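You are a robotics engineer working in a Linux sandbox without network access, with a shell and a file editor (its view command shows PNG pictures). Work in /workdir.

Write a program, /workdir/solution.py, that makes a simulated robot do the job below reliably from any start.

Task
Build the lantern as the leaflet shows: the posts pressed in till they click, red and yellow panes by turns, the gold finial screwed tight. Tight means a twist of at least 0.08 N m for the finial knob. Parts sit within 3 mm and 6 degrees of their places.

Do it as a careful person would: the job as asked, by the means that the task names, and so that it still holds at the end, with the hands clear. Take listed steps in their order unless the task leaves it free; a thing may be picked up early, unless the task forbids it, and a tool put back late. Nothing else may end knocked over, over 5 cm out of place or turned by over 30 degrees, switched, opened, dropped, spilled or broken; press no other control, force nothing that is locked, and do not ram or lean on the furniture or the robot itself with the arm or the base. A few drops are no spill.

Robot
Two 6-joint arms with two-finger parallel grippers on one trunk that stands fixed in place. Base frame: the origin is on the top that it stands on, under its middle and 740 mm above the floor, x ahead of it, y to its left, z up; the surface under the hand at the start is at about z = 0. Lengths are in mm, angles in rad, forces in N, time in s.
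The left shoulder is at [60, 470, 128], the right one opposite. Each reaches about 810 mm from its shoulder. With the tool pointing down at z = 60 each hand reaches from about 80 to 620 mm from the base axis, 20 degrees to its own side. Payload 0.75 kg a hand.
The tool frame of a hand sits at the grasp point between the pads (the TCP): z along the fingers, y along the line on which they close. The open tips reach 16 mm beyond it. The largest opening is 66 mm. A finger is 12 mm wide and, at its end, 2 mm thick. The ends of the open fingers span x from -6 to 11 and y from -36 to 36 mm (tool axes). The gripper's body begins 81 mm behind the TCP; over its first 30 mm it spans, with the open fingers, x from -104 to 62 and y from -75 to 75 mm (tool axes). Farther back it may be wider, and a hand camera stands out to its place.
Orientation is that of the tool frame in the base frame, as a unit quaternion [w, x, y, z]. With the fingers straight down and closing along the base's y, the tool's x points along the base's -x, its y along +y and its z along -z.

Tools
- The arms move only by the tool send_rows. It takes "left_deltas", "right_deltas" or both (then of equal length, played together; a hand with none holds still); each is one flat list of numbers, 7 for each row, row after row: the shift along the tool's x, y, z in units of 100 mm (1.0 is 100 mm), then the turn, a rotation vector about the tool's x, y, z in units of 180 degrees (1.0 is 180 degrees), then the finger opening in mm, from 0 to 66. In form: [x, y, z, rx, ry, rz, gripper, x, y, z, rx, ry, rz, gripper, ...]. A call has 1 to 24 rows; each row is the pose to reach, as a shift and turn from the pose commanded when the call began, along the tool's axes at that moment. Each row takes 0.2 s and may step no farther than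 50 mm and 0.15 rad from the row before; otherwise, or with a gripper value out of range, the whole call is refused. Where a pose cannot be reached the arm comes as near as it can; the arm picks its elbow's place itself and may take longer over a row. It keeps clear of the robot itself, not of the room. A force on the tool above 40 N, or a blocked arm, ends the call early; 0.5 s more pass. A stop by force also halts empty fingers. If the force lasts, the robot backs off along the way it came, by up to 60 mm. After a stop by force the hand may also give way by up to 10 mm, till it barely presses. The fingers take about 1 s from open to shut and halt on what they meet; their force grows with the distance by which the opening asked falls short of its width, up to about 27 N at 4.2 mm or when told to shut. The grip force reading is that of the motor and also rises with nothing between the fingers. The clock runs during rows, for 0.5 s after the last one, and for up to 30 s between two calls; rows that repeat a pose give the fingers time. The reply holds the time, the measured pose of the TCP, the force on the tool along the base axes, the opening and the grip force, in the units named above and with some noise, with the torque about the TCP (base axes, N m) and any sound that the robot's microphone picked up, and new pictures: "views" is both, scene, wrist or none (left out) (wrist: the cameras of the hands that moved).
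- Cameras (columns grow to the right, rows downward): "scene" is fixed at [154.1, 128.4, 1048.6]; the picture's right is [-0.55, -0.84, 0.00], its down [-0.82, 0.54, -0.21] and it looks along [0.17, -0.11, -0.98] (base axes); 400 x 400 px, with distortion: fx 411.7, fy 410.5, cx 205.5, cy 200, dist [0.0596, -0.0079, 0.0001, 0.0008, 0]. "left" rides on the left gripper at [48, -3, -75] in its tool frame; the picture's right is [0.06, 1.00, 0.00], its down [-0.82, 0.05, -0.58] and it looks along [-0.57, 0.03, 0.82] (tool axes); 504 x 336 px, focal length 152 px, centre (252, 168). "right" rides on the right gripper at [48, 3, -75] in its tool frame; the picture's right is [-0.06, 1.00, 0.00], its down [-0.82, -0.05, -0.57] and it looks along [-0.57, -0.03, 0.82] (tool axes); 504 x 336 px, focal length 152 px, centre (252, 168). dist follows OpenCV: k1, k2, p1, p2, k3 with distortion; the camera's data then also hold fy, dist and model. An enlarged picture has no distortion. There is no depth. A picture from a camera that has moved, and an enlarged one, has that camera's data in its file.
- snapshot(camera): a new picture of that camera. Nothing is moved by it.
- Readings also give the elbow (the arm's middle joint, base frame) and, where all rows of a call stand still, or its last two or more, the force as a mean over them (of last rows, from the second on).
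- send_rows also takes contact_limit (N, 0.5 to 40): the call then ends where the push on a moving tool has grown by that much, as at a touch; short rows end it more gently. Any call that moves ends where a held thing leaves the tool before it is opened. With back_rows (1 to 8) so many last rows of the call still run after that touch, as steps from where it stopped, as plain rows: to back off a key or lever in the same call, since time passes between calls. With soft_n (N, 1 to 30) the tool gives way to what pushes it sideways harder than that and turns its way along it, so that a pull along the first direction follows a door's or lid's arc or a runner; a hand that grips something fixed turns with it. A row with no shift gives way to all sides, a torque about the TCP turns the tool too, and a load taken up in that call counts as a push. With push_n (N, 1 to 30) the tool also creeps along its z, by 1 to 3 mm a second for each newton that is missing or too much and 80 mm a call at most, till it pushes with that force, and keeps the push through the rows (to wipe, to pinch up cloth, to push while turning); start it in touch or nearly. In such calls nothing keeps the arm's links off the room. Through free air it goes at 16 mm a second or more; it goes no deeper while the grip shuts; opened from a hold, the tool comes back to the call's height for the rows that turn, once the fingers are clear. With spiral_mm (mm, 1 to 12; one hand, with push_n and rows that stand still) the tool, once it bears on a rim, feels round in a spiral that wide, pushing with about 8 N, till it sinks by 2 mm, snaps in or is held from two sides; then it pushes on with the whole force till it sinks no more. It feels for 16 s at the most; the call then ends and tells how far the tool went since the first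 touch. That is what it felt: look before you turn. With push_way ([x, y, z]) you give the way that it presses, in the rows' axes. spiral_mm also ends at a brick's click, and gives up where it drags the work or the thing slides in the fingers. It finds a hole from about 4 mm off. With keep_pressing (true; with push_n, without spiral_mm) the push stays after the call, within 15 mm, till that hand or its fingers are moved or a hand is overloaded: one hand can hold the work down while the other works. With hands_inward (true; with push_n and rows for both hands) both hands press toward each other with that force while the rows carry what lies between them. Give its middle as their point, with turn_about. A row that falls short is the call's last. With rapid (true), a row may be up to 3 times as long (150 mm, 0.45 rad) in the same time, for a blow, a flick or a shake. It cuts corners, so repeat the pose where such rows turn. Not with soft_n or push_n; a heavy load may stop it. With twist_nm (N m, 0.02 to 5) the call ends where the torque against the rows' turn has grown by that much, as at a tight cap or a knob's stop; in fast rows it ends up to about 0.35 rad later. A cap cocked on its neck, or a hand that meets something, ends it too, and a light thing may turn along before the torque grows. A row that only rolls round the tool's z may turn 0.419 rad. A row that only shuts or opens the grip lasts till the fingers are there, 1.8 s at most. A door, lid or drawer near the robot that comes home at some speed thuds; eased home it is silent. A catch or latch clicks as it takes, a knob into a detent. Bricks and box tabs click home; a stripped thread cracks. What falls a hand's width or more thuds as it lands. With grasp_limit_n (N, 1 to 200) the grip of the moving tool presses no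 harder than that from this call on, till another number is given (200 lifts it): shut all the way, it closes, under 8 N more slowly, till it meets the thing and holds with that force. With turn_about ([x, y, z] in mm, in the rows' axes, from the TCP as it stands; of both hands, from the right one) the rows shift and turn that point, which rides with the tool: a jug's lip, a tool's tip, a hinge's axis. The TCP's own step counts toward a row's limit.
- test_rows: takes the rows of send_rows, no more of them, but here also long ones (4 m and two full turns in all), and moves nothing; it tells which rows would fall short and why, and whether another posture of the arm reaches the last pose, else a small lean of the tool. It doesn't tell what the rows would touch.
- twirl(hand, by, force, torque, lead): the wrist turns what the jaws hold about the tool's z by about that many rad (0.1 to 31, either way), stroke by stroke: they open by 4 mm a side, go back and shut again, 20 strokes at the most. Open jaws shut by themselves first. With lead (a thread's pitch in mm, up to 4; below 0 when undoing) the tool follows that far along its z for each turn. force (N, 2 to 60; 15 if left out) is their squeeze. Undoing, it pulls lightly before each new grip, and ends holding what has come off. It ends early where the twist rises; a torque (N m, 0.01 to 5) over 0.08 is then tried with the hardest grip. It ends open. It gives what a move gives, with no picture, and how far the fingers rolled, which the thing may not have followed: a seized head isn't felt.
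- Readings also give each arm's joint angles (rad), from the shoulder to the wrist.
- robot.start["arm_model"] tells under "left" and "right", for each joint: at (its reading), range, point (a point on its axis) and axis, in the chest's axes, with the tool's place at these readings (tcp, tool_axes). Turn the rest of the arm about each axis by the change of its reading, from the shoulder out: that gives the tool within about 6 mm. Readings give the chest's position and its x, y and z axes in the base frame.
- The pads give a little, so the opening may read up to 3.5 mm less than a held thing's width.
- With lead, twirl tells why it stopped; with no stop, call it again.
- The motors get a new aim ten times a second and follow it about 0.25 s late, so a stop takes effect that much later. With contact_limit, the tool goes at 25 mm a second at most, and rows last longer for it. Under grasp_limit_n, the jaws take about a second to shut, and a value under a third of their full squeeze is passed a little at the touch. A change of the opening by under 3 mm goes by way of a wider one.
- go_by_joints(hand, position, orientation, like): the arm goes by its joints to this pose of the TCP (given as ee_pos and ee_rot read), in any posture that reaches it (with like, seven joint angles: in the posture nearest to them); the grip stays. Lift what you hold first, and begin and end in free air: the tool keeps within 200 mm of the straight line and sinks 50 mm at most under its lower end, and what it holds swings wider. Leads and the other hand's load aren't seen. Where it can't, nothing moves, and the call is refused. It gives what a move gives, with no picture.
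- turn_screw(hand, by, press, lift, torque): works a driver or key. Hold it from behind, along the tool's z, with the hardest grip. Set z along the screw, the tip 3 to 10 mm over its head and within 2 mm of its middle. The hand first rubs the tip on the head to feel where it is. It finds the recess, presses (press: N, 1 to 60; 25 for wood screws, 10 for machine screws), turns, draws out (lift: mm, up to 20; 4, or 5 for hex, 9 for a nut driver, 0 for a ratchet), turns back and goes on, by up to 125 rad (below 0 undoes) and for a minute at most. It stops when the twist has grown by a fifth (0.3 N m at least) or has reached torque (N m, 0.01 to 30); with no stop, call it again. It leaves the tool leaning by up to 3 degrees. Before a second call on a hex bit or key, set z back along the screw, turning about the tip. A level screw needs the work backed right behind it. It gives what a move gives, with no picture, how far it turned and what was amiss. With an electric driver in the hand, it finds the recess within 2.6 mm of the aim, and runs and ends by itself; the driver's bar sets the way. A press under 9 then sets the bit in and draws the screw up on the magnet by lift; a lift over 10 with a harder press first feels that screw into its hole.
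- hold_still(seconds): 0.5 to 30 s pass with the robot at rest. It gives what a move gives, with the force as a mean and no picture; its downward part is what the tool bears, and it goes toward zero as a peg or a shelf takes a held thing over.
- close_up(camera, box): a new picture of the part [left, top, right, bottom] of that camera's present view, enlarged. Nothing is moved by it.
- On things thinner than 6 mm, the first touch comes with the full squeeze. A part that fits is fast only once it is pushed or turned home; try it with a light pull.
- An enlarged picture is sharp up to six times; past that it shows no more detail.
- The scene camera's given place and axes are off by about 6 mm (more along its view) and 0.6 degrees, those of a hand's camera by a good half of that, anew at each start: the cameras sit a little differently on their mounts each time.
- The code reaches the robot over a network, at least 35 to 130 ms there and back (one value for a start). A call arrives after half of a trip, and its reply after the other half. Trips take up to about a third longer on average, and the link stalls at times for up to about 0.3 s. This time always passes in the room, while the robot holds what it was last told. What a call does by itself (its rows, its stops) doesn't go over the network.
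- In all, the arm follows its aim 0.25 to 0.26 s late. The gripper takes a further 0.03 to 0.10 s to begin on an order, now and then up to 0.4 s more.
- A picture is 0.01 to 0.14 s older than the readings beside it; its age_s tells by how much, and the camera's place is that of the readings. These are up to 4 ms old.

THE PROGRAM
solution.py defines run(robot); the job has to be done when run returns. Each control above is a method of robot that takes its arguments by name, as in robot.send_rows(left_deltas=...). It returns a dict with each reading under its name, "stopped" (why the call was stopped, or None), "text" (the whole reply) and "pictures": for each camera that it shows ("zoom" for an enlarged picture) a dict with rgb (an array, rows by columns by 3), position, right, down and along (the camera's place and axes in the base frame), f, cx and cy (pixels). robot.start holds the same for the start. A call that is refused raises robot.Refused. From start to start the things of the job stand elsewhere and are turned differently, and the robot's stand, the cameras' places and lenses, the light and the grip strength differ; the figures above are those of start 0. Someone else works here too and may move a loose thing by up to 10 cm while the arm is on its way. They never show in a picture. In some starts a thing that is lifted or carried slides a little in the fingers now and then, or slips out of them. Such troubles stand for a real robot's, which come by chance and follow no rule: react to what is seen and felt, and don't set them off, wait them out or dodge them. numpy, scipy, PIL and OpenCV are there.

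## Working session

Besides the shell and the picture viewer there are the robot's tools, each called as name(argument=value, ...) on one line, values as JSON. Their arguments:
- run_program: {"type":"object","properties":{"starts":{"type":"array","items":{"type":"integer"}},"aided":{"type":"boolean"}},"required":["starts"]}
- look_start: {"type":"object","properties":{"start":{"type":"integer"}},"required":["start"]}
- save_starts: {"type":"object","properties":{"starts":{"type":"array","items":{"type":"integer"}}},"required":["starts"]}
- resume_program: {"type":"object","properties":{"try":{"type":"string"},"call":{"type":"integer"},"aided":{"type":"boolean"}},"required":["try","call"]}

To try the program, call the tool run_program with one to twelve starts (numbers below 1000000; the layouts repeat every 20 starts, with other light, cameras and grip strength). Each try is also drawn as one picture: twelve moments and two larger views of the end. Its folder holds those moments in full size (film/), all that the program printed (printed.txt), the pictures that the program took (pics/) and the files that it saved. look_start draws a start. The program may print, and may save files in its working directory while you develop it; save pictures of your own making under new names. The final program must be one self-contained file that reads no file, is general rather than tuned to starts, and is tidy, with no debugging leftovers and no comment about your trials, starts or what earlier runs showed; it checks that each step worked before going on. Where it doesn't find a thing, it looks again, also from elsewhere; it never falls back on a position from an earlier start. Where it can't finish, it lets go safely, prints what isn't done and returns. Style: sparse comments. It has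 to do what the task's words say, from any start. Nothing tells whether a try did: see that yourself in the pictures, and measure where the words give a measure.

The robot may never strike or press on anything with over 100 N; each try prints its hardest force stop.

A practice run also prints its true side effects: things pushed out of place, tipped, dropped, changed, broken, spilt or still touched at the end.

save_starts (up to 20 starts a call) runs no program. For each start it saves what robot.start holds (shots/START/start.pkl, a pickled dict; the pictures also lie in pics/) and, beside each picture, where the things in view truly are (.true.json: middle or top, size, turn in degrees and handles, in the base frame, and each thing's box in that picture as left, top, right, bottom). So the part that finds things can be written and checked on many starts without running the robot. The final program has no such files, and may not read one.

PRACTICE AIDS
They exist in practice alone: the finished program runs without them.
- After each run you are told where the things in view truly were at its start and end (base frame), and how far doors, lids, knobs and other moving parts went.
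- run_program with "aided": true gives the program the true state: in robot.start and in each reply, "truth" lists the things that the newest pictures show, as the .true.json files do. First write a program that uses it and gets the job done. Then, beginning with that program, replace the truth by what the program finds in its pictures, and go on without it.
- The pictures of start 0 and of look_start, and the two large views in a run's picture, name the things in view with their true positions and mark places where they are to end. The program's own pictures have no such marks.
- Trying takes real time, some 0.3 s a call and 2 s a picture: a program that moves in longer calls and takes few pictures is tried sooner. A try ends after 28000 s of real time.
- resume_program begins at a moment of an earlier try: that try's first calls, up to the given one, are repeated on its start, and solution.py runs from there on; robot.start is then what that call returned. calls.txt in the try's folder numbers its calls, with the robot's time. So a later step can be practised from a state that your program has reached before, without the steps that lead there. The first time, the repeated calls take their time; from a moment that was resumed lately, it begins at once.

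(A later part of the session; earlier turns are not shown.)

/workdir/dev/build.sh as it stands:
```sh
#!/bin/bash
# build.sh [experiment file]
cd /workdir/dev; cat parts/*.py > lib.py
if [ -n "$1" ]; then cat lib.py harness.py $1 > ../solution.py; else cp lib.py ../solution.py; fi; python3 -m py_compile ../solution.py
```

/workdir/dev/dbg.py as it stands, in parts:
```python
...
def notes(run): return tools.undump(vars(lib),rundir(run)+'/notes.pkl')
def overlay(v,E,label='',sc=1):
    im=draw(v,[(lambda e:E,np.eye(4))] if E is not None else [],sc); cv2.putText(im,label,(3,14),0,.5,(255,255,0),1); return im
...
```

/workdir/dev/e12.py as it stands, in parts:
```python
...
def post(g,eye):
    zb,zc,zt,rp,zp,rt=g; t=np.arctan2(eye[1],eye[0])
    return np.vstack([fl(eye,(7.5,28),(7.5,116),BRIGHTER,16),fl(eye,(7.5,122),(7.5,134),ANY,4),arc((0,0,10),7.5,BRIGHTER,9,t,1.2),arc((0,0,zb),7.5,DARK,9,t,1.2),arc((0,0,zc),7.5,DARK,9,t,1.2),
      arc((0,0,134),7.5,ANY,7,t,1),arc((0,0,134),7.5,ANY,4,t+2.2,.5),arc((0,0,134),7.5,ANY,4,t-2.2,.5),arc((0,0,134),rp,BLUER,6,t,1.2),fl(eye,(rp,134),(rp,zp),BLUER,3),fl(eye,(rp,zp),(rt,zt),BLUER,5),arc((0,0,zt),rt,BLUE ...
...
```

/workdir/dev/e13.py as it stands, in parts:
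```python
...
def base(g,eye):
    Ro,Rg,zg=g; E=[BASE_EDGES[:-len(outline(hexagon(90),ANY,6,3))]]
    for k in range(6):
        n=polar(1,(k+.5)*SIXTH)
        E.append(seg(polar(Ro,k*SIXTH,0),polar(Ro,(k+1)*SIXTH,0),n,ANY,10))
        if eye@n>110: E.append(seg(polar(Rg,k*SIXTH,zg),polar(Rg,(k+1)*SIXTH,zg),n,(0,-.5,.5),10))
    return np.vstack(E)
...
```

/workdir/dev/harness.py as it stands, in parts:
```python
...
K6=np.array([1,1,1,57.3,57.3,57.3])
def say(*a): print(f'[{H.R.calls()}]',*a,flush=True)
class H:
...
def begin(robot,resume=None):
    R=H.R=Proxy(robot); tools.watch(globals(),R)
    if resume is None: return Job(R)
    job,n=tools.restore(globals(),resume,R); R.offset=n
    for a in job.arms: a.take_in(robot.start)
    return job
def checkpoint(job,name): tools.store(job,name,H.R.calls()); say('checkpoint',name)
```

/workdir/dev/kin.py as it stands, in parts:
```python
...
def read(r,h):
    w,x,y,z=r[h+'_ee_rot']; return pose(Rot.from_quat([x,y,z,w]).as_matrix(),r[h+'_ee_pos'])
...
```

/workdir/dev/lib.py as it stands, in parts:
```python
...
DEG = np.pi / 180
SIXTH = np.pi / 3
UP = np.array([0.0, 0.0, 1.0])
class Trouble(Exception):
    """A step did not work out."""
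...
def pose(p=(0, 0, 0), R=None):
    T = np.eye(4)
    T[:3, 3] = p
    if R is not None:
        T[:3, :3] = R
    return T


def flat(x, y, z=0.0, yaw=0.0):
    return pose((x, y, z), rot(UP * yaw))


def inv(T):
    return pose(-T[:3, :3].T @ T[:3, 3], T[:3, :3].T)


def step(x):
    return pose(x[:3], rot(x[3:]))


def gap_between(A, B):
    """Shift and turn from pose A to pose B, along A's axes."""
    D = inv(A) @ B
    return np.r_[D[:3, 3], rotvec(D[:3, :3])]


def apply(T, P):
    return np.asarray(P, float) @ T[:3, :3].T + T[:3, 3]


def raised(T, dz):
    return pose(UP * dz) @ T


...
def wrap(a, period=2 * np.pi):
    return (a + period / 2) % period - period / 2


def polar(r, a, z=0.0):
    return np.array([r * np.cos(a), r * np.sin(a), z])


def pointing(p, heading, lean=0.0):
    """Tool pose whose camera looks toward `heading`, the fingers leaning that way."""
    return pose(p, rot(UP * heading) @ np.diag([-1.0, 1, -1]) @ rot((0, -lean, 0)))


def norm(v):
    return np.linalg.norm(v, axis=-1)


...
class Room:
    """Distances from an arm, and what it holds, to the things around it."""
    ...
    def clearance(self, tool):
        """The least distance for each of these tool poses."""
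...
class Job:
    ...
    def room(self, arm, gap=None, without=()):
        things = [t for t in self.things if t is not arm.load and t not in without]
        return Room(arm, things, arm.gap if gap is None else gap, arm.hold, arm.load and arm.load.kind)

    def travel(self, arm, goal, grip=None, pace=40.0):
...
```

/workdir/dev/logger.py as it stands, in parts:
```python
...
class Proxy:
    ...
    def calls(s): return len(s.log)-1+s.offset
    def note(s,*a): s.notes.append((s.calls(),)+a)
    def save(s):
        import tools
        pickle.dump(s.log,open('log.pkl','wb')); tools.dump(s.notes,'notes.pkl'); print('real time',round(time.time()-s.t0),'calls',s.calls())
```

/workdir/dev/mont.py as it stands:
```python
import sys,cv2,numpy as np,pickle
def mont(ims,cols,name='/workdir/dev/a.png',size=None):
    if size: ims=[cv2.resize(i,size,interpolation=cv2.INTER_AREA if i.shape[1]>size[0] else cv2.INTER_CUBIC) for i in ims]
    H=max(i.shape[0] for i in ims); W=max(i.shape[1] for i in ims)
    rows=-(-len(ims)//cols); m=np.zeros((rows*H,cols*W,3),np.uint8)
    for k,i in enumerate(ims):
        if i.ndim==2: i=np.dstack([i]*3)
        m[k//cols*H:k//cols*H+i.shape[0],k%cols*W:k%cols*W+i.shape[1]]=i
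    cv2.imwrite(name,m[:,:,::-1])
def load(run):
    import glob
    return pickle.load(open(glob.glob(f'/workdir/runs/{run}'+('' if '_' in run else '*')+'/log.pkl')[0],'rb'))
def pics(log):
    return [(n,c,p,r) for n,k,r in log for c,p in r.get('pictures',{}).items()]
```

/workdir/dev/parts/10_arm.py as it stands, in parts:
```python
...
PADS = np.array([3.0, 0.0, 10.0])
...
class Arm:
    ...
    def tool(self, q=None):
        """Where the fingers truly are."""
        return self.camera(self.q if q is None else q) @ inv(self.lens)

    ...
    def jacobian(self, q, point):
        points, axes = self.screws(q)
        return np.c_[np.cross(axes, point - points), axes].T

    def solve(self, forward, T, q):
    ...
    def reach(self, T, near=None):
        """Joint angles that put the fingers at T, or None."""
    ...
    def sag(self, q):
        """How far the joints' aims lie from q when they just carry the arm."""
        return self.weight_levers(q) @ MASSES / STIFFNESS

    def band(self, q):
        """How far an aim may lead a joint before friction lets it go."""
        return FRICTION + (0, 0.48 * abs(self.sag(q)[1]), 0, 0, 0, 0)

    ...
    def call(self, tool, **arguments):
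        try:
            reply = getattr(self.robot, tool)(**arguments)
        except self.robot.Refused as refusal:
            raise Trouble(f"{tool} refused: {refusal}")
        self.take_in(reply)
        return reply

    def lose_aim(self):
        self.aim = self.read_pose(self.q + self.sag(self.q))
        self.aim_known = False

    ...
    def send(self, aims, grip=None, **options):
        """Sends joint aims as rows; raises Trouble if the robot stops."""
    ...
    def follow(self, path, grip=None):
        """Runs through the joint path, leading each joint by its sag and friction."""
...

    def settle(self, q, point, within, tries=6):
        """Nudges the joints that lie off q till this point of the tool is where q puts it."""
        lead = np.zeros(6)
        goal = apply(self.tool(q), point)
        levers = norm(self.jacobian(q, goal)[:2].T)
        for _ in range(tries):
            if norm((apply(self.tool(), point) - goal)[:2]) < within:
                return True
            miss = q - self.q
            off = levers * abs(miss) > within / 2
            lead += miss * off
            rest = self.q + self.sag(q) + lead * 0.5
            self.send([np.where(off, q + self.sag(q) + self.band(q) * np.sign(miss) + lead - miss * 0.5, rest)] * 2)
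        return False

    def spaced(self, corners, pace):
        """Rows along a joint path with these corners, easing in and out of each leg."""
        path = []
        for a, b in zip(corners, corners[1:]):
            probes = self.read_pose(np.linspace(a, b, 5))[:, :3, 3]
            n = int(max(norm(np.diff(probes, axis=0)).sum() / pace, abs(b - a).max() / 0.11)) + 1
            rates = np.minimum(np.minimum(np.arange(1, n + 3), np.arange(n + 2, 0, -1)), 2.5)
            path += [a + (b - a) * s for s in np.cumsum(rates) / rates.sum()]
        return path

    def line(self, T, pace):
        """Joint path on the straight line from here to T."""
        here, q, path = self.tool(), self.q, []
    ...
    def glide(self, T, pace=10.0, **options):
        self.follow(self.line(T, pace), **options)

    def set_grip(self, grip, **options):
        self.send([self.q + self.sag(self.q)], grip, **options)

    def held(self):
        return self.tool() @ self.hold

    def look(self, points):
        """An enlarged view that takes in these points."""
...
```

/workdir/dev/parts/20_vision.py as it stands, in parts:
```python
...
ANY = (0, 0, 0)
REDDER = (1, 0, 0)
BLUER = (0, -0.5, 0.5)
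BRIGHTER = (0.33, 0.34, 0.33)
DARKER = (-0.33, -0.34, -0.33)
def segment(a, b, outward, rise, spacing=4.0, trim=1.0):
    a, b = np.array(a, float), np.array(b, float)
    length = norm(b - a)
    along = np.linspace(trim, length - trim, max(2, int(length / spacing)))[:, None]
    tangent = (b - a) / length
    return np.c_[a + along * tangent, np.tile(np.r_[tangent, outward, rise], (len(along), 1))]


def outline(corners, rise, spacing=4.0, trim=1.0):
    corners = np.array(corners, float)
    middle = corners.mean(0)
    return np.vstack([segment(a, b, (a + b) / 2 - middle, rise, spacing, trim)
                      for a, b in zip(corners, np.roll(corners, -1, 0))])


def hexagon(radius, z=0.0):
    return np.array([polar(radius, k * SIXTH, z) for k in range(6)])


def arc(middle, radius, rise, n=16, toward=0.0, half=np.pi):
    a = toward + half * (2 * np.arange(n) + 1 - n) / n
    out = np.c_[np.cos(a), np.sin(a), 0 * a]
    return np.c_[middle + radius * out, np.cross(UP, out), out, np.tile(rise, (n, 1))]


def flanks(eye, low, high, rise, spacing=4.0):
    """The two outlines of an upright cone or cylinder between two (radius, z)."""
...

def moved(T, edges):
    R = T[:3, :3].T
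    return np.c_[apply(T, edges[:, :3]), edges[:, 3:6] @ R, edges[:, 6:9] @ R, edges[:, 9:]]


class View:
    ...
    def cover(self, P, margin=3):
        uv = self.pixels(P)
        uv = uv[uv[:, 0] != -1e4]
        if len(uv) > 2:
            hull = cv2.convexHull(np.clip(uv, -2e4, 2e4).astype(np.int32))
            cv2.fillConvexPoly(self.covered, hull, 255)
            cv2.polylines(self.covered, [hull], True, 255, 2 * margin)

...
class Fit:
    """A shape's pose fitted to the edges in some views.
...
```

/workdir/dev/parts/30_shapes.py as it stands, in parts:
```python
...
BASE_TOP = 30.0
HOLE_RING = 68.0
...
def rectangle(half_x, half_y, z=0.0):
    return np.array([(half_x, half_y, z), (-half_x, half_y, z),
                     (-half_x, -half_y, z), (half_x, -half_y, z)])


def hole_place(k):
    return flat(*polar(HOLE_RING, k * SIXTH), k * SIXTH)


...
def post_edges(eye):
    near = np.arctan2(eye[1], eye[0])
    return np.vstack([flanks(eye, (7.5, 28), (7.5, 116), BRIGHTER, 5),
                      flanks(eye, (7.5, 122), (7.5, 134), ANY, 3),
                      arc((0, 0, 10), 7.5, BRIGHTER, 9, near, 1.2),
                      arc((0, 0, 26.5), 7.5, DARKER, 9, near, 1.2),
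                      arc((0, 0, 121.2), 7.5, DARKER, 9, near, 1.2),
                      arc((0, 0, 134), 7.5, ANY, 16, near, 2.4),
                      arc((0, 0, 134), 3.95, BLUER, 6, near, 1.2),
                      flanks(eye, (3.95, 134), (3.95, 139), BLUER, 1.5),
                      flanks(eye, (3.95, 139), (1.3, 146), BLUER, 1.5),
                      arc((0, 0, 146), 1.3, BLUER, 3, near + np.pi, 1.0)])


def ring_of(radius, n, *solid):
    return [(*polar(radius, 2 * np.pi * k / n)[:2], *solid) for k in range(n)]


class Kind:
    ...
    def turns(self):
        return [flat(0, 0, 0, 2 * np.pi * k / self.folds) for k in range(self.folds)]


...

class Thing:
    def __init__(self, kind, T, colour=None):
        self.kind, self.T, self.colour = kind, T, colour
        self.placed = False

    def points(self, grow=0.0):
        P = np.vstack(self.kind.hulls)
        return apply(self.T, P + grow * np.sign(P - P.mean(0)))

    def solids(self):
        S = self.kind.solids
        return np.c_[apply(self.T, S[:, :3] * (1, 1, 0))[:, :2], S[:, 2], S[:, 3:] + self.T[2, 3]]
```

View /workdir/dev/a.png

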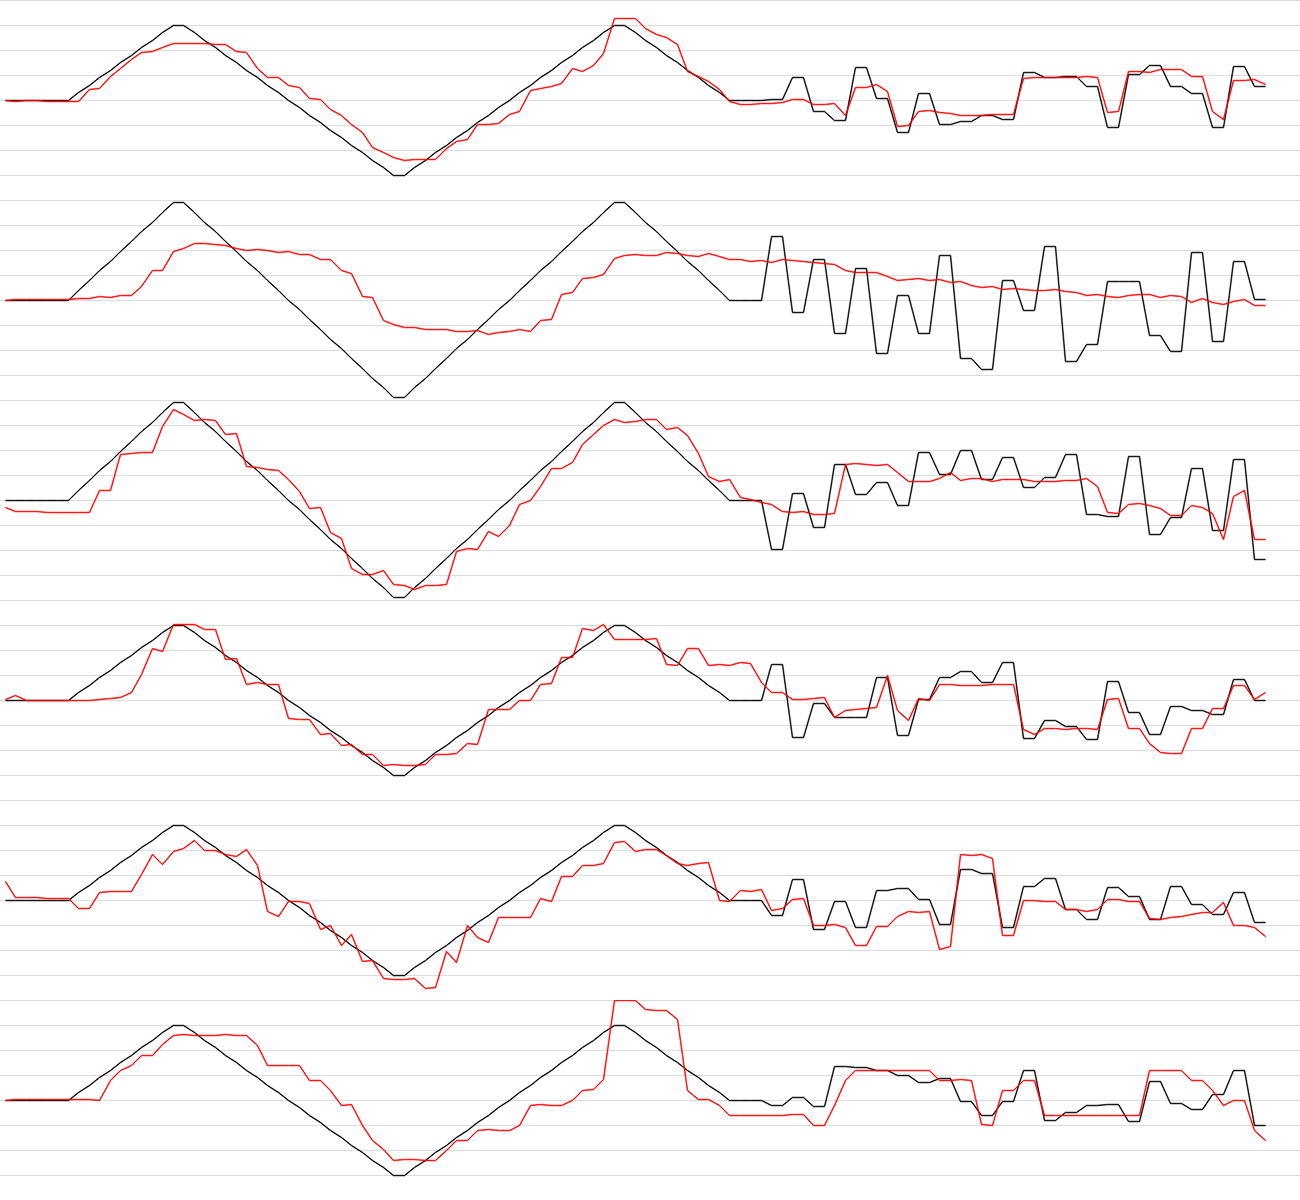

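```bash
cd /workdir/dev; python3 - <<'EOF'
p='parts/20_vision.py'; s=open(p).read()
s=s.replace("BLUER = (0, -0.5, 0.5)\n","GREYER = (-0.5, 0, 0.5)\nLESS_GOLD = (0, -0.5, 0.5)\n")
s=s.replace("def moved(T, edges):",'''def lathe(eye, profile, rise, spacing):
    """The outline of a turned body with this profile of (radius, z)."""
    radii, heights = np.array(profile, float).T
    edges = np.vstack([arc((0, 0, z), r, rise, int(2 * np.pi * r / spacing) + 4) for r, z in profile]
                      + [flanks(eye, a, b, rise, spacing) for a, b in zip(profile, profile[1:])])
    z = np.r_[heights, np.arange(heights[0], heights[-1], 0.5)]
    along = (z - eye[2]) / (edges[:, 2:3] - eye[2])
    off_axis = norm(eye[:2] + along[..., None] * (edges[:, None, :2] - eye[:2]))
    return edges[(off_axis - np.interp(z, heights, radii)).min(1) > -0.05]


def prism(eye, corners, height, rise, spacing):
    """The outline of a convex upright prism on these corners."""
    ends = np.roll(corners, -1, 0)
    outward = np.cross(ends - corners, UP)
    outward /= norm(outward)[:, None]
    facing = ((eye - corners) * outward).sum(1) > 0
    top, edges = UP * height, []
    for k, (a, b) in enumerate(zip(corners, ends)):
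        edges.append(segment(a, b, -UP, rise, spacing) if facing[k]
                     else segment(a + top, b + top, outward[k], rise, spacing))
        if facing[k] != facing[k - 1]:
            edges.append(segment(a, a + top, outward[k - facing[k]], rise, spacing))
    return np.vstack(edges)


def moved(T, edges):''')
open(p,'w').write(s)
p='parts/30_shapes.py'; s=open(p).read()
s=s.replace("BLUER","LESS_GOLD").replace("(7.5, 116), BRIGHTER, 5","(7.5, 116), ANY, 5").replace("7.5, BRIGHTER, 9, near","7.5, ANY, 9, near")
a=s.index("def ring_of"); 
s=s[:a]+'''def pane_edges(eye):
    ends = [segment((-2.5, y, z), (2.5, y, z), out, rise, 0.6, 0.6) for y in (-25, 25)
            for z, out, rise in ((132, (0, y, 0), ANY), (0, -UP, GREYER)) if z or y * eye[1] > 625]
    return np.vstack([prism(eye, rectangle(2.5, 25), 132, GREYER, 3), *ends])


def candle_edges(eye):
    return np.vstack([flanks(eye, (19, 3), (19, 56), ANY, 4), arc((0, 0, 56), 19, ANY, 30),
                      arc((0, 0, 56), 16.6, ANY, 24),
                      arc((0, 0, 0), 19, ANY, 10, np.arctan2(eye[1], eye[0]), 1.0),
                      lathe(eye, [(4.2, 59), (0.8, 72)], GREYER, 2.5)])


def frame_edges(eye):
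    inner = hexagon(52)
    walls = [segment(a + lift, b + lift, -(a + b), BRIGHTER, 5, 3)
             for a, b in zip(inner, np.roll(inner, -1, 0))
             for lift in [UP * 14 * ((eye - a) @ (a + b) > 0)]]
    return np.vstack([prism(eye, hexagon(90), 14, BRIGHTER, 6), *walls]
                     + [arc(polar(HOLE_RING, k * SIXTH, 14), 4.8, BRIGHTER, 10) for k in range(6)])


def roof_edges(eye):
    return np.vstack([outline(hexagon(84, 15), GREYER, 5, 4), outline(hexagon(16.5, 58), ANY, 4, 2)])


def finial_edges(eye):
    profile = [(11.5, 0), (11.5, 10), (10.8, 10.5), (13.4, 14), (13.4, 26), (6, 32.5), (7, 36.5), (2, 43)]
    return lathe(eye, profile, GREYER, 2.0)


def ring_of(radius, n, *solid):
    return [(*polar(radius, 2 * np.pi * k / n)[:2], *solid) for k in range(n)]


def grasps(point, heading, leans, cost=0.0):
    """Tool poses in a part's frame, the pads on `point`, each with what speaks against it."""
    return [(pointing(point, heading, lean * DEG) @ pose(-PADS), cost + ((lean - 5) / 22) ** 2)
            for lean in leans]


class Kind:
    """What is known of a sort of part.

    solids: upright cylinders (x, y, radius, bottom, top) that fill it
    folds: the number of turns about its axis that leave it the same
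    rest: its height as laid out; width: its width between the pads
    opening, hover: the fingers' gap and the height from which they go down to it
    """

    def __init__(self, name, edges, solids, folds, rest=0.0, grips=(), width=0, opening=0, hover=0):
        self.name, self.edges, self.folds, self.rest = name, edges, folds, rest
        self.grips, self.width, self.opening, self.hover = grips, width, opening, hover
        self.solids = np.array(solids, float)
        self.height = self.solids[:, 4].max()
        self.turns = np.array([flat(0, 0, 0, 2 * np.pi * k / folds) for k in range(folds)])
        balls = []
        for x, y, r, low, high in solids:
            inset = min(r, (high - low) / 2)
            n = 1 + int(np.ceil((high - low - 2 * inset) / max(r, 12)))
            balls += [(x, y, z, r) for z in np.linspace(low + inset, high - inset, n)]
        self.balls = np.array(balls)
        self.hulls = [np.array([polar(r * 1.04, a, z) + (x, y, 0) for z in (low, high)
                                for a in np.arange(12) * np.pi / 6]) for x, y, r, low, high in solids]


BASE = Kind("base", base_edges, [(0, 0, 90, -BASE_TOP, 0)], 6, BASE_TOP)
CANDLE = Kind("candle", candle_edges, [(0, 0, 19, 0, 56), (0, 0, 4.5, 56, 72)], 24,
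              grips=grasps((0, 0, 42), 0, range(0, 50, 7)), width=38, opening=58, hover=55)
POST = Kind("post", post_edges, [(0, 0, 4, 0, 10), (0, 0, 7.5, 10, 134), (0, 0, 4, 134, 146)], 24, 6.5,
            grasps((0, 0, 108), 0, range(6, 45, 6)) + grasps((0, 0, 124), 0, range(6, 45, 6), 0.5),
            width=15, opening=30, hover=55)
PANE = Kind("pane", pane_edges, [(0, y, 3.2, 0, 132) for y in np.linspace(-22, 22, 7)], 2, 5,
            grasps((0, 0, 112), np.pi / 2, range(-14, 40, 7)), width=5, opening=20, hover=45)
FRAME = Kind("frame", frame_edges, ring_of(69, 18, 18, 0, 14), 6,
             grips=[grip for turn in (-1, 1) for grip in
                    grasps(polar(61.5, SIXTH / 2, 9.5), (0.5 + 1.5 * turn) * SIXTH, range(0, 30, 7))],
             width=33, opening=52, hover=60)
ROOF = Kind("roof", roof_edges, ring_of(62, 12, 20, 0, 20) + [(0, 0, 45, 0, 35), (0, 0, 18, 35, 70)], 6,
            grips=grasps((0, 0, 52), 0, range(0, 30, 7)), width=28, opening=48, hover=70)
FINIAL = Kind("finial", finial_edges, [(0, 0, 13.5, 0, 43)], 24,
              grips=grasps((0, 0, 21), 0, range(0, 50, 7)), width=27, opening=48, hover=50)


'''+s[s.index("class Thing:"):]
s=s.replace('''    def solids(self):
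        S = self.kind.solids
''','''    def middle(self):
        return apply(self.T, UP * self.kind.height / 2)

    def solids(self):
        S = self.kind.solids
''')
open(p,'w').write(s)
p='parts/10_arm.py'; s=open(p).read()
a=s.index("    def settle("); b=s.index("    def spaced(")
s=s[:a]+'''    def settle(self, q, point, within, tries=6):
        """Nudges the lighter joints till this point of the tool is where q puts it, seen from above."""
        goal = apply(self.tool(q), point)
        lead = np.zeros(6)
        for _ in range(tries):
            miss = (goal - apply(self.tool(), point))[:2]
            if norm(miss) < within:
                break
            J = self.jacobian(self.q, goal)[:2][:, [0, 4]]
            dq = np.zeros(6)
            dq[[0, 4]] = np.linalg.solve(J, miss)
            dq[[0, 4]] *= abs(dq[[0, 4]]) * norm(J.T) > 0.5 * within
            target = self.q + dq
            self.send([target + self.sag(q) + lead + 0.8 * self.band(q) * np.sign(dq)])
            lead += 0.6 * (target - self.q) * (dq != 0)
        return lead

    def strain(self, tools):
        """How awkward each of these tool poses is for the arm."""
        wrist = tools[..., :3, 3] - 200 * tools[..., :3, 2] - self.shoulder
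        heading = np.arctan2(wrist[..., 1], wrist[..., 0])
        roll = wrap(np.arctan2(-tools[..., 0, 1], tools[..., 1, 1]) - heading)
        aside = tools[..., 1, 2] * np.cos(heading) - tools[..., 0, 2] * np.sin(heading)
        cost = (np.maximum(norm(wrist) - 555, 0) / 25) ** 2 + 0.25 * roll ** 2 + 3 * aside ** 2
        return np.where((norm(wrist) < 599) & (abs(roll) < 2.7), cost, np.inf)

'''+s[b:]
open(p,'w').write(s)
EOF
cat > parts/70_handle.py <<'EOF'

    # ------------------------------------------------------------ looking at a part

    def view_of(self, arm, thing, grow=8.0):
        """A view of the thing, with what stands before it marked as covered."""
        if arm.load:
            arm.load.T = arm.held()
        view = arm.look(thing.points(grow))
        eye = view.T[:3, 3]
        for other in self.things:
            nearer = norm((other.T[:3, 3] - eye)[:2]) < norm((thing.T[:3, 3] - eye)[:2])
            higher = other.T[2, 3] + other.kind.height > thing.T[2, 3] + 15
            if other is not thing and higher and (nearer or thing.kind.height < 20):
                for hull in other.kind.hulls:
                    view.cover(apply(other.T, hull))
        return view

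    def refit(self, arm, thing, doubt, slack, shifts=()):
        """The best fit of the thing's edges in a new view."""
        view = self.view_of(arm, thing, slack + 4)
        fits = [Fit([view], thing.kind.edges, thing.T @ step(shift), doubt, slack)
                for shift in [np.zeros(6), *shifts]]
        return max(fits, key=lambda fit: fit.good)

    # ------------------------------------------------------------ picking

    def best_turn(self, arm, room, T, turns, grip, lift):
        """Of the part's like poses T @ turn, the one that suits the arm best, and its cost."""
        tools = np.array([pose(UP * dz) @ T @ turns @ grip for dz in (0, lift / 2, lift)])
        cost = arm.strain(tools).mean(0)
        open_ = np.isfinite(cost)
        if open_.any():
            clear = room.clearance(tools[:, open_]).min(0)
            cost[open_] += np.where(clear > 1, np.maximum(12 - clear, 0) ** 2 / 30, np.inf)
        for k in np.argsort(cost)[:3]:
            if np.isfinite(cost[k]) and all(arm.reach(tool) is not None for tool in tools[::2, k]):
                return T @ turns[k], cost[k]
        return T, np.inf

    def choose_grip(self, arm, thing, place, lift):
        """The cost, the part's pose and the grip that serve both to take it and to put it down."""
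        kind = thing.kind
        others = [t for t in self.things if t is not thing]
        taking, putting = Room(arm, others, kind.opening), Room(arm, others, kind.width + 12)
        options = [(np.inf, None, None)]
        for grip, cost in kind.grips:
            if cost < min(option[0] for option in options):
                cost += self.best_turn(arm, putting, place, kind.turns, grip, lift)[1]
                if np.isfinite(cost):
                    T, more = self.best_turn(arm, taking, thing.T, kind.turns, grip, kind.hover)
                    options.append((cost + more, T, grip))
        return min(options, key=lambda option: option[0])

    def take(self, arm, thing, T, grip):
        kind = thing.kind
        thing.T = T
        self.travel(arm, raised(T @ grip, kind.hover), kind.opening)
        fit = self.refit(arm, thing, (6, 6, 1, 0.012, 0.012, 0.1 if kind.folds < 12 else 1e-3), 7)
        if fit.share < 0.5:
            raise Trouble(f"the {kind.name} is not where it was")
        thing.T = fit.T
        path = arm.line(thing.T @ grip, 12)
        arm.follow(path)
        arm.settle(path[-1], PADS, 0.9, 4)
        arm.set_grip(0)
        if not kind.width - 4.5 < arm.gap < kind.width + 1.5:
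            raise Trouble(f"missed the {kind.name}")
        arm.load, arm.hold = thing, inv(arm.tool()) @ thing.T
        arm.glide(raised(arm.tool(), 35), 7)

    def measure_hold(self, arm):
        thing = arm.load
        thing.T = arm.held()
        fit = self.refit(arm, thing, (3, 3, 3, 0.04, 0.04, 0.02 if thing.kind.folds < 12 else 1e-3), 3)
        arm.hold = inv(arm.tool()) @ fit.T
        return fit
EOF
cat xc.py > x6.py; cat >> x6.py <<'EOF'
def text(r): return [l for l in r['text'].splitlines() if any(w in l for w in('sound','stopped','since','mean force'))  and not l.startswith('right_')]
def run(robot):
    job=begin(robot,'/workdir/runs/010_start0/cp_cal.pkl')
    try:
        a,b=job.arms
        for t in job.things: t.kind=[k for k in(BASE,POST,PANE,CANDLE,FRAME,ROOF,FINIAL) if k.name==t.kind.name][0]
        B=job.base.T
        order=sorted(range(6),key=lambda k:-norm((B@hole_place(k))[:3,3]-a.shoulder))
        job.travel(b,pointing((190,-215,150),50*DEG,35*DEG))
        for n,k in enumerate(order[:4]):
            place=raised(B@hole_place(k),-10); t0=time.time()
            opts=[(job.choose_grip(a,t,place,35),t) for t in sorted([t for t in job.things if t.kind is POST and not t.placed],key=lambda t:norm(t.T[:3,3]-a.shoulder))[:2]]
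            (c,T,G),post=min(opts,key=lambda o:o[0][0]); say('post',k,'cost',c,'lean',np.arccos(-G[2,2])/DEG,G[:3,3],time.time()-t0)
            job.take(a,post,T,G); h0=a.hold.copy(); f=job.measure_hold(a); say('hold',gap_between(inv(G),h0)*K6,gap_between(h0,a.hold)*K6,round(f.share,2),a.gap)
            P,c=job.best_turn(a,Room(a,[t for t in job.things if t is not post],27),place,POST.turns,inv(a.hold),35)
            job.travel(a,raised(P,35)@inv(a.hold))
            h0=a.hold.copy(); f=job.measure_hold(a); say('hold',gap_between(h0,a.hold)*K6,round(f.share,2),np.sqrt(np.diag(f.doubt))*K6)
            f=job.refit(a,job.base,(1,1,.7,.004,.004,.004),2.5); say('base',gap_between(B,f.T)*K6,round(f.share,2),f.seen)
            P=f.T@inv(B)@P; p=P[:3,3]+UP*10
            side=lambda tag: H.R.note('side',tag,b.look(p+np.array([(0,0,-15),(0,0,45),(20,0,0),(-20,0,0)])),a.held(),p)
            off=np.array([(0,0,0),(0,0,0),(2.5,0,0),(0,2.5,0)][n]); tip=lambda: (a.held()[:3,3]-p).round(1)
            path=a.line(pose(off)@raised(P,14)@inv(a.hold),6); a.follow(path); say('tip',tip())
            m=H.R.calls(); a.settle(path[-1],a.hold[:3,3],.6); say('settled',H.R.calls()-m,tip())
            side('low')
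            checkpoint(job,f'post{n}')
            down=a.tool()[:3,:3].T@-UP
            r=a.call('send_rows',left_deltas=[0,0,0,0,0,0,0]*2,push_n=5,spiral_mm=3,push_way=down.tolist()); say(text(r),tip()); side('pushed')
            for F in(10,15,20):
                if 'click' in a.heard or tip()[2]>-3: break
                r=a.call('send_rows',left_deltas=[0,0,0,0,0,0,0]*6,push_n=F,push_way=down.tolist()); say(F,text(r),tip()); side(str(F))
            a.heard=''; a.lose_aim(); f=job.measure_hold(a); say('after',tip(),round(f.share,2))
            if tip()[2]>-4: break
            a.set_grip(28); a.load=None; post.T=P; post.placed=True
            a.glide(raised(a.tool(),50),12); side('left')
    except Exception: traceback.print_exc()
    finally: H.R.save()
EOF
./build.sh x6.py
```

```text
(no output)
```

resume_program(try="010_start0", call=45)

```text
start 0: the program ran to its end; ended at 175 s after 62 calls; force stops 0; side effects: none; picture: runs/013_start0/film.png
truly, at the start (base frame, mm): electric candle middle [451.0, -21.0, 36.0], turned -78.0 degrees; red pane middle [397.0, -265.0, 71.0], turned -86.0 degrees; red pane middle [438.0, -262.0, 71.0], turned -86.0 degrees; yellow pane middle [443.0, -342.0, 71.0], turned -86.0 degrees; red pane middle [483.0, -260.0, 71.0], turned -86.0 degrees; yellow pane middle [488.0, -339.0, 71.0], turned -86.0 degrees; lantern frame middle [191.0, 188.0, 7.0], turned -35.0 degrees; lantern roof middle [187.0, -296.0, 35.0], turned 13.0 degrees; lantern post middle [404.0, 239.0, 79.0], turned 110.0 degrees; lantern post middle [422.0, 190.0, 79.0], turned 110.0 degrees; lantern post middle [440.0, 142.0, 79.0], turned 110.0 degrees; lantern post middle [453.0, 257.0, 79.0], turned 110.0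 degrees; lantern post middle [471.0, 208.0, 79.0], turned 110.0 degrees; lantern post middle [489.0, 160.0, 79.0], turned 110.0 degrees; finial knob middle [326.0, -220.0, 22.0], turned 84.0 degrees; post holder middle [447.0, 199.0, 9.0], turned -70.0 degrees
truly, at the end (base frame, mm): electric candle middle [451.0, -21.0, 36.0], turned -78.0 degrees; red pane middle [397.0, -265.0, 71.0], turned -86.0 degrees; yellow pane middle [399.0, -345.0, 71.0], turned -86.0 degrees; red pane middle [438.0, -262.0, 71.0], turned -86.0 degrees; yellow pane middle [443.0, -342.0, 71.0], turned -86.0 degrees; red pane middle [483.0, -260.0, 71.0], turned -86.0 degrees; yellow pane middle [488.0, -339.0, 71.0], turned -86.0 degrees; lantern frame middle [191.0, 188.0, 7.0], turned -35.0 degrees; lantern roof middle [187.0, -296.0, 35.0], turned 13.0 degrees; lantern post middle [285.0, -138.0, 92.0], turned 73.0 degrees; lantern post middle [345.0, -105.0, 92.0], turned 89.0 degrees; lantern post middle [440.0, 142.0, 79.0], turned 110.0 degrees; lantern post middle [453.0, 257.0, 79.0], turned 110.0 degrees; lantern post middle [471.0, 208.0, 79.0], turned 110.0 degrees; lantern post middle [489.0, 160.0, 79.0], turned 110.0 degrees; finial knob middle [326.0, -220.0, 22.0], turned 84.0 degrees
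-0.17 -0.46 -0.03  0.02] 0.69 13.7
[56] hold [-0.14  0.28 -0.04  0.14  0.36  0.03] 0.6 [0.27 0.21 0.21 0.14 0.59 0.06]
[57] base [ 0.16 -0.14  0.07 -0.01 -0.    0.  ] 1.0 39
[58] tip [-0.4  1.8  0.6]
[64] settled 6 [-0.9  0.9 -0.2]
[65] checkpoint post0
[66] ['left_mean force: [0.42, -1.06, 4.63]', 'the left tool went since the first touch: [0.2, 0.0, -0.7]', 'stopped in row 2 (left hand): it sank and bears again, or is held from two sides; the commanded pose is now the measured one'] [  0.8  -4.2 -12. ]
[68] 10 ['left_mean force: [3.08, -7.4, 9.69]'] [  3.3 -10.5 -11.9]
[70] 15 ['left_mean force: [2.32, -3.95, 13.89]'] [  5.3 -16.3 -11.7]
[72] 20 ['left_mean force: [1.48, -1.64, 18.55]'] [  7.4 -22.5 -11.6]
[74] after [  4.7 -15.8 -10.7] 0.57
[77] post 5 cost 1.9558782880225565 lean 29.99999999999999 [ -2.4    0.   118.16] 0.1543588638305664
[84] hold [ 0.13 -0.05  0.13 -0.11  0.04  0.18] [ 0.65  0.31 -0.18  0.04 -0.33  0.02] 0.7 13.7
[86] hold [-0.16  0.05 -0.04  0.05  0.2   0.01] 0.76 [0.2  0.18 0.25 0.1  0.4  0.06]
[87] base [ 0.36 -0.43 -0.    0.01 -0.04 -0.06] 1.0 64
[88] tip [0.6 0.4 1.2]
[94] settled 6 [ 0.2 -0.1  4.2]
[95] checkpoint post1
[96] ['left_mean force: [-0.8, 2.28, 5.99]', 'the left tool went since the first touch: [0.7, -1.6, -1.2]', 'stopped in row 2 (left hand): it sank and bears again, or is held from two sides; the commanded pose is now the measured one'] [  1.9  -0.1 -12.5]
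[98] 10 ['left_mean force: [5.67, -11.49, 10.26]'] [  3.2  -3.  -12.6]
[100] 15 ['left_mean force: [4.1, -7.67, 14.51]'] [  5.6  -7.7 -12.5]
[102] 20 ['left_mean force: [2.56, -4.3, 19.09]'] [  8.2 -12.9 -12.5]
[104] after [  7.6 -11.5 -11.5] 0.64
[107] post 3 cost 0.7907213248383653 lean 24.000000000000004 [ -1.33   0.   118.36] 0.15676307678222656
Traceback (most recent call last):
  File "solution.py", line 1038, in run
    job.take(a,post,T,G); h0=a.hold.copy(); f=job.measure_hold(a); say('hold',gap_between(inv(G),h0)*K6,gap_between(h0,a.hold)*K6,round(f.share,2),a.gap)
    ~~~~~~~~^^^^^^^^^^^^
  File "solution.py", line 962, in take
    self.travel(arm, raised(T @ grip, kind.hover), kind.opening)
    ~~~~~~~~~~~^^^^^^^^^^^^^^^^^^^^^^^^^^^^^^^^^^^^^^^^^^^^^^^^^
  File "solution.py", line 832, in travel
    arm.follow(arm.spaced(room.way(q), pace), grip)
                          ~~~~~~~~^^^
  File "solution.py", line 774, in way
    raise Trouble(f"no free way for the {arm.hand} arm")
<run_path>.Trouble: no free way for the left arm
real time 129 calls 107
```

```bash
cd /workdir/dev; head -8 ../runs/013_start0/printed.txt; python3 - <<'EOF'
from dbg import *
N=notes('013'); L=load('013')
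for i,(n,k,r) in enumerate(L):
    ex=[l for l in r['text'].splitlines() if not any(l.startswith(w) for w in('time','left_','right_','chest','left joints','right joints','the left tool went','stopped')) ]
    if ex and not n.startswith('close') and i: print(i+45,ex)
print(L[21][2].keys())
for i in list(range(12,20))+list(range(42,50)): print(i+45,L[i][2].get('left_ee_pos'),L[i][2].get('left_joint angles'))
ims=[overlay(n[3],None,n[2]) for n in N if n[1]=='side'][:6]+fits(N,lambda n:n[0] in(54,56,57,74,86,87))
mont(ims,3)
EOF
```

```text
[46] post 4 cost 2.126680264519693 lean 36.0 [ -3.45   0.   117.85] 0.21246695518493652
[54] hold [ 0.82 -0.43 -0.43 -0.03 -0.29  0.64] [-0.19 -0.13 -0.17 -0.46 -0.03  0.02] 0.69 13.7
[56] hold [-0.14  0.28 -0.04  0.14  0.36  0.03] 0.6 [0.27 0.21 0.21 0.14 0.59 0.06]
[57] base [ 0.16 -0.14  0.07 -0.01 -0.    0.  ] 1.0 39
[58] tip [-0.4  1.8  0.6]
[64] settled 6 [-0.9  0.9 -0.2]
[65] checkpoint post0
[66] ['left_mean force: [0.42, -1.06, 4.63]', 'the left tool went since the first touch: [0.2, 0.0, -0.7]', 'stopped in row 2 (left hand): it sank and bears again, or is held from two sides; the commanded pose is now the measured one'] [  0.8  -4.2 -12. ]
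66 ['heard: snap']
96 ['heard: snap']
dict_keys(['stopped', 'text', 'time', 'left_ee_pos', 'left_ee_rot', 'left_contact_force', 'left_mean force', 'left_torque', 'left_finger_gap', 'left_grasp_force', 'left_joint angles', 'left_elbow', 'right_ee_pos', 'right_ee_rot', 'right_contact_force', 'right_mean force', 'right_torque', 'right_finger_gap', 'right_grasp_force', 'right_joint angles', 'right_elbow', "left joints allow a turn about the tool's z of", 'the left tool went since the first touch', 'chest position', 'chest axes', 'heard', 'stopped in row 2 (left hand)', 'pictures'])
57 None None
58 [283.5, -134.7, 156.6] [1.183, 0.623, 0.0, 1.025, 0.148, 0.841, -0.152]
59 [284.0, -136.3, 157.5] [1.183, 0.623, 0.0, 1.026, 0.147, 0.827, -0.152]
60 [283.5, -136.3, 157.2] [1.183, 0.623, 0.0, 1.028, 0.15, 0.827, -0.152]
61 [284.7, -135.6, 156.5] [1.182, 0.623, 0.0, 1.03, 0.154, 0.827, -0.157]
62 [283.6, -134.9, 155.7] [1.182, 0.623, 0.0, 1.03, 0.152, 0.833, -0.157]
63 [283.0, -135.1, 155.9] [1.182, 0.623, 0.0, 1.03, 0.157, 0.833, -0.162]
64 [283.2, -134.8, 155.9] [1.182, 0.623, 0.0, 1.03, 0.157, 0.833, -0.162]
87 None None
88 [341.8, -104.0, 155.1] [1.11, 0.679, 0.0, 0.888, 0.016, 1.023, 0.098]
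89 [341.3, -104.7, 155.7] [1.112, 0.679, 0.0, 0.887, 0.014, 1.021, 0.099]
90 [341.4, -104.8, 155.8] [1.112, 0.679, 0.0, 0.887, 0.014, 1.021, 0.099]
91 [341.8, -104.1, 155.7] [1.112, 0.679, 0.0, 0.888, 0.01, 1.023, 0.099]
92 [341.3, -104.1, 156.9] [1.114, 0.679, 0.0, 0.883, 0.009, 1.028, 0.101]
93 [341.1, -104.3, 157.1] [1.114, 0.679, 0.0, 0.881, 0.009, 1.028, 0.101]
94 [340.6, -104.7, 158.0] [1.115, 0.679, 0.0, 0.88, 0.007, 1.031, 0.103]
```

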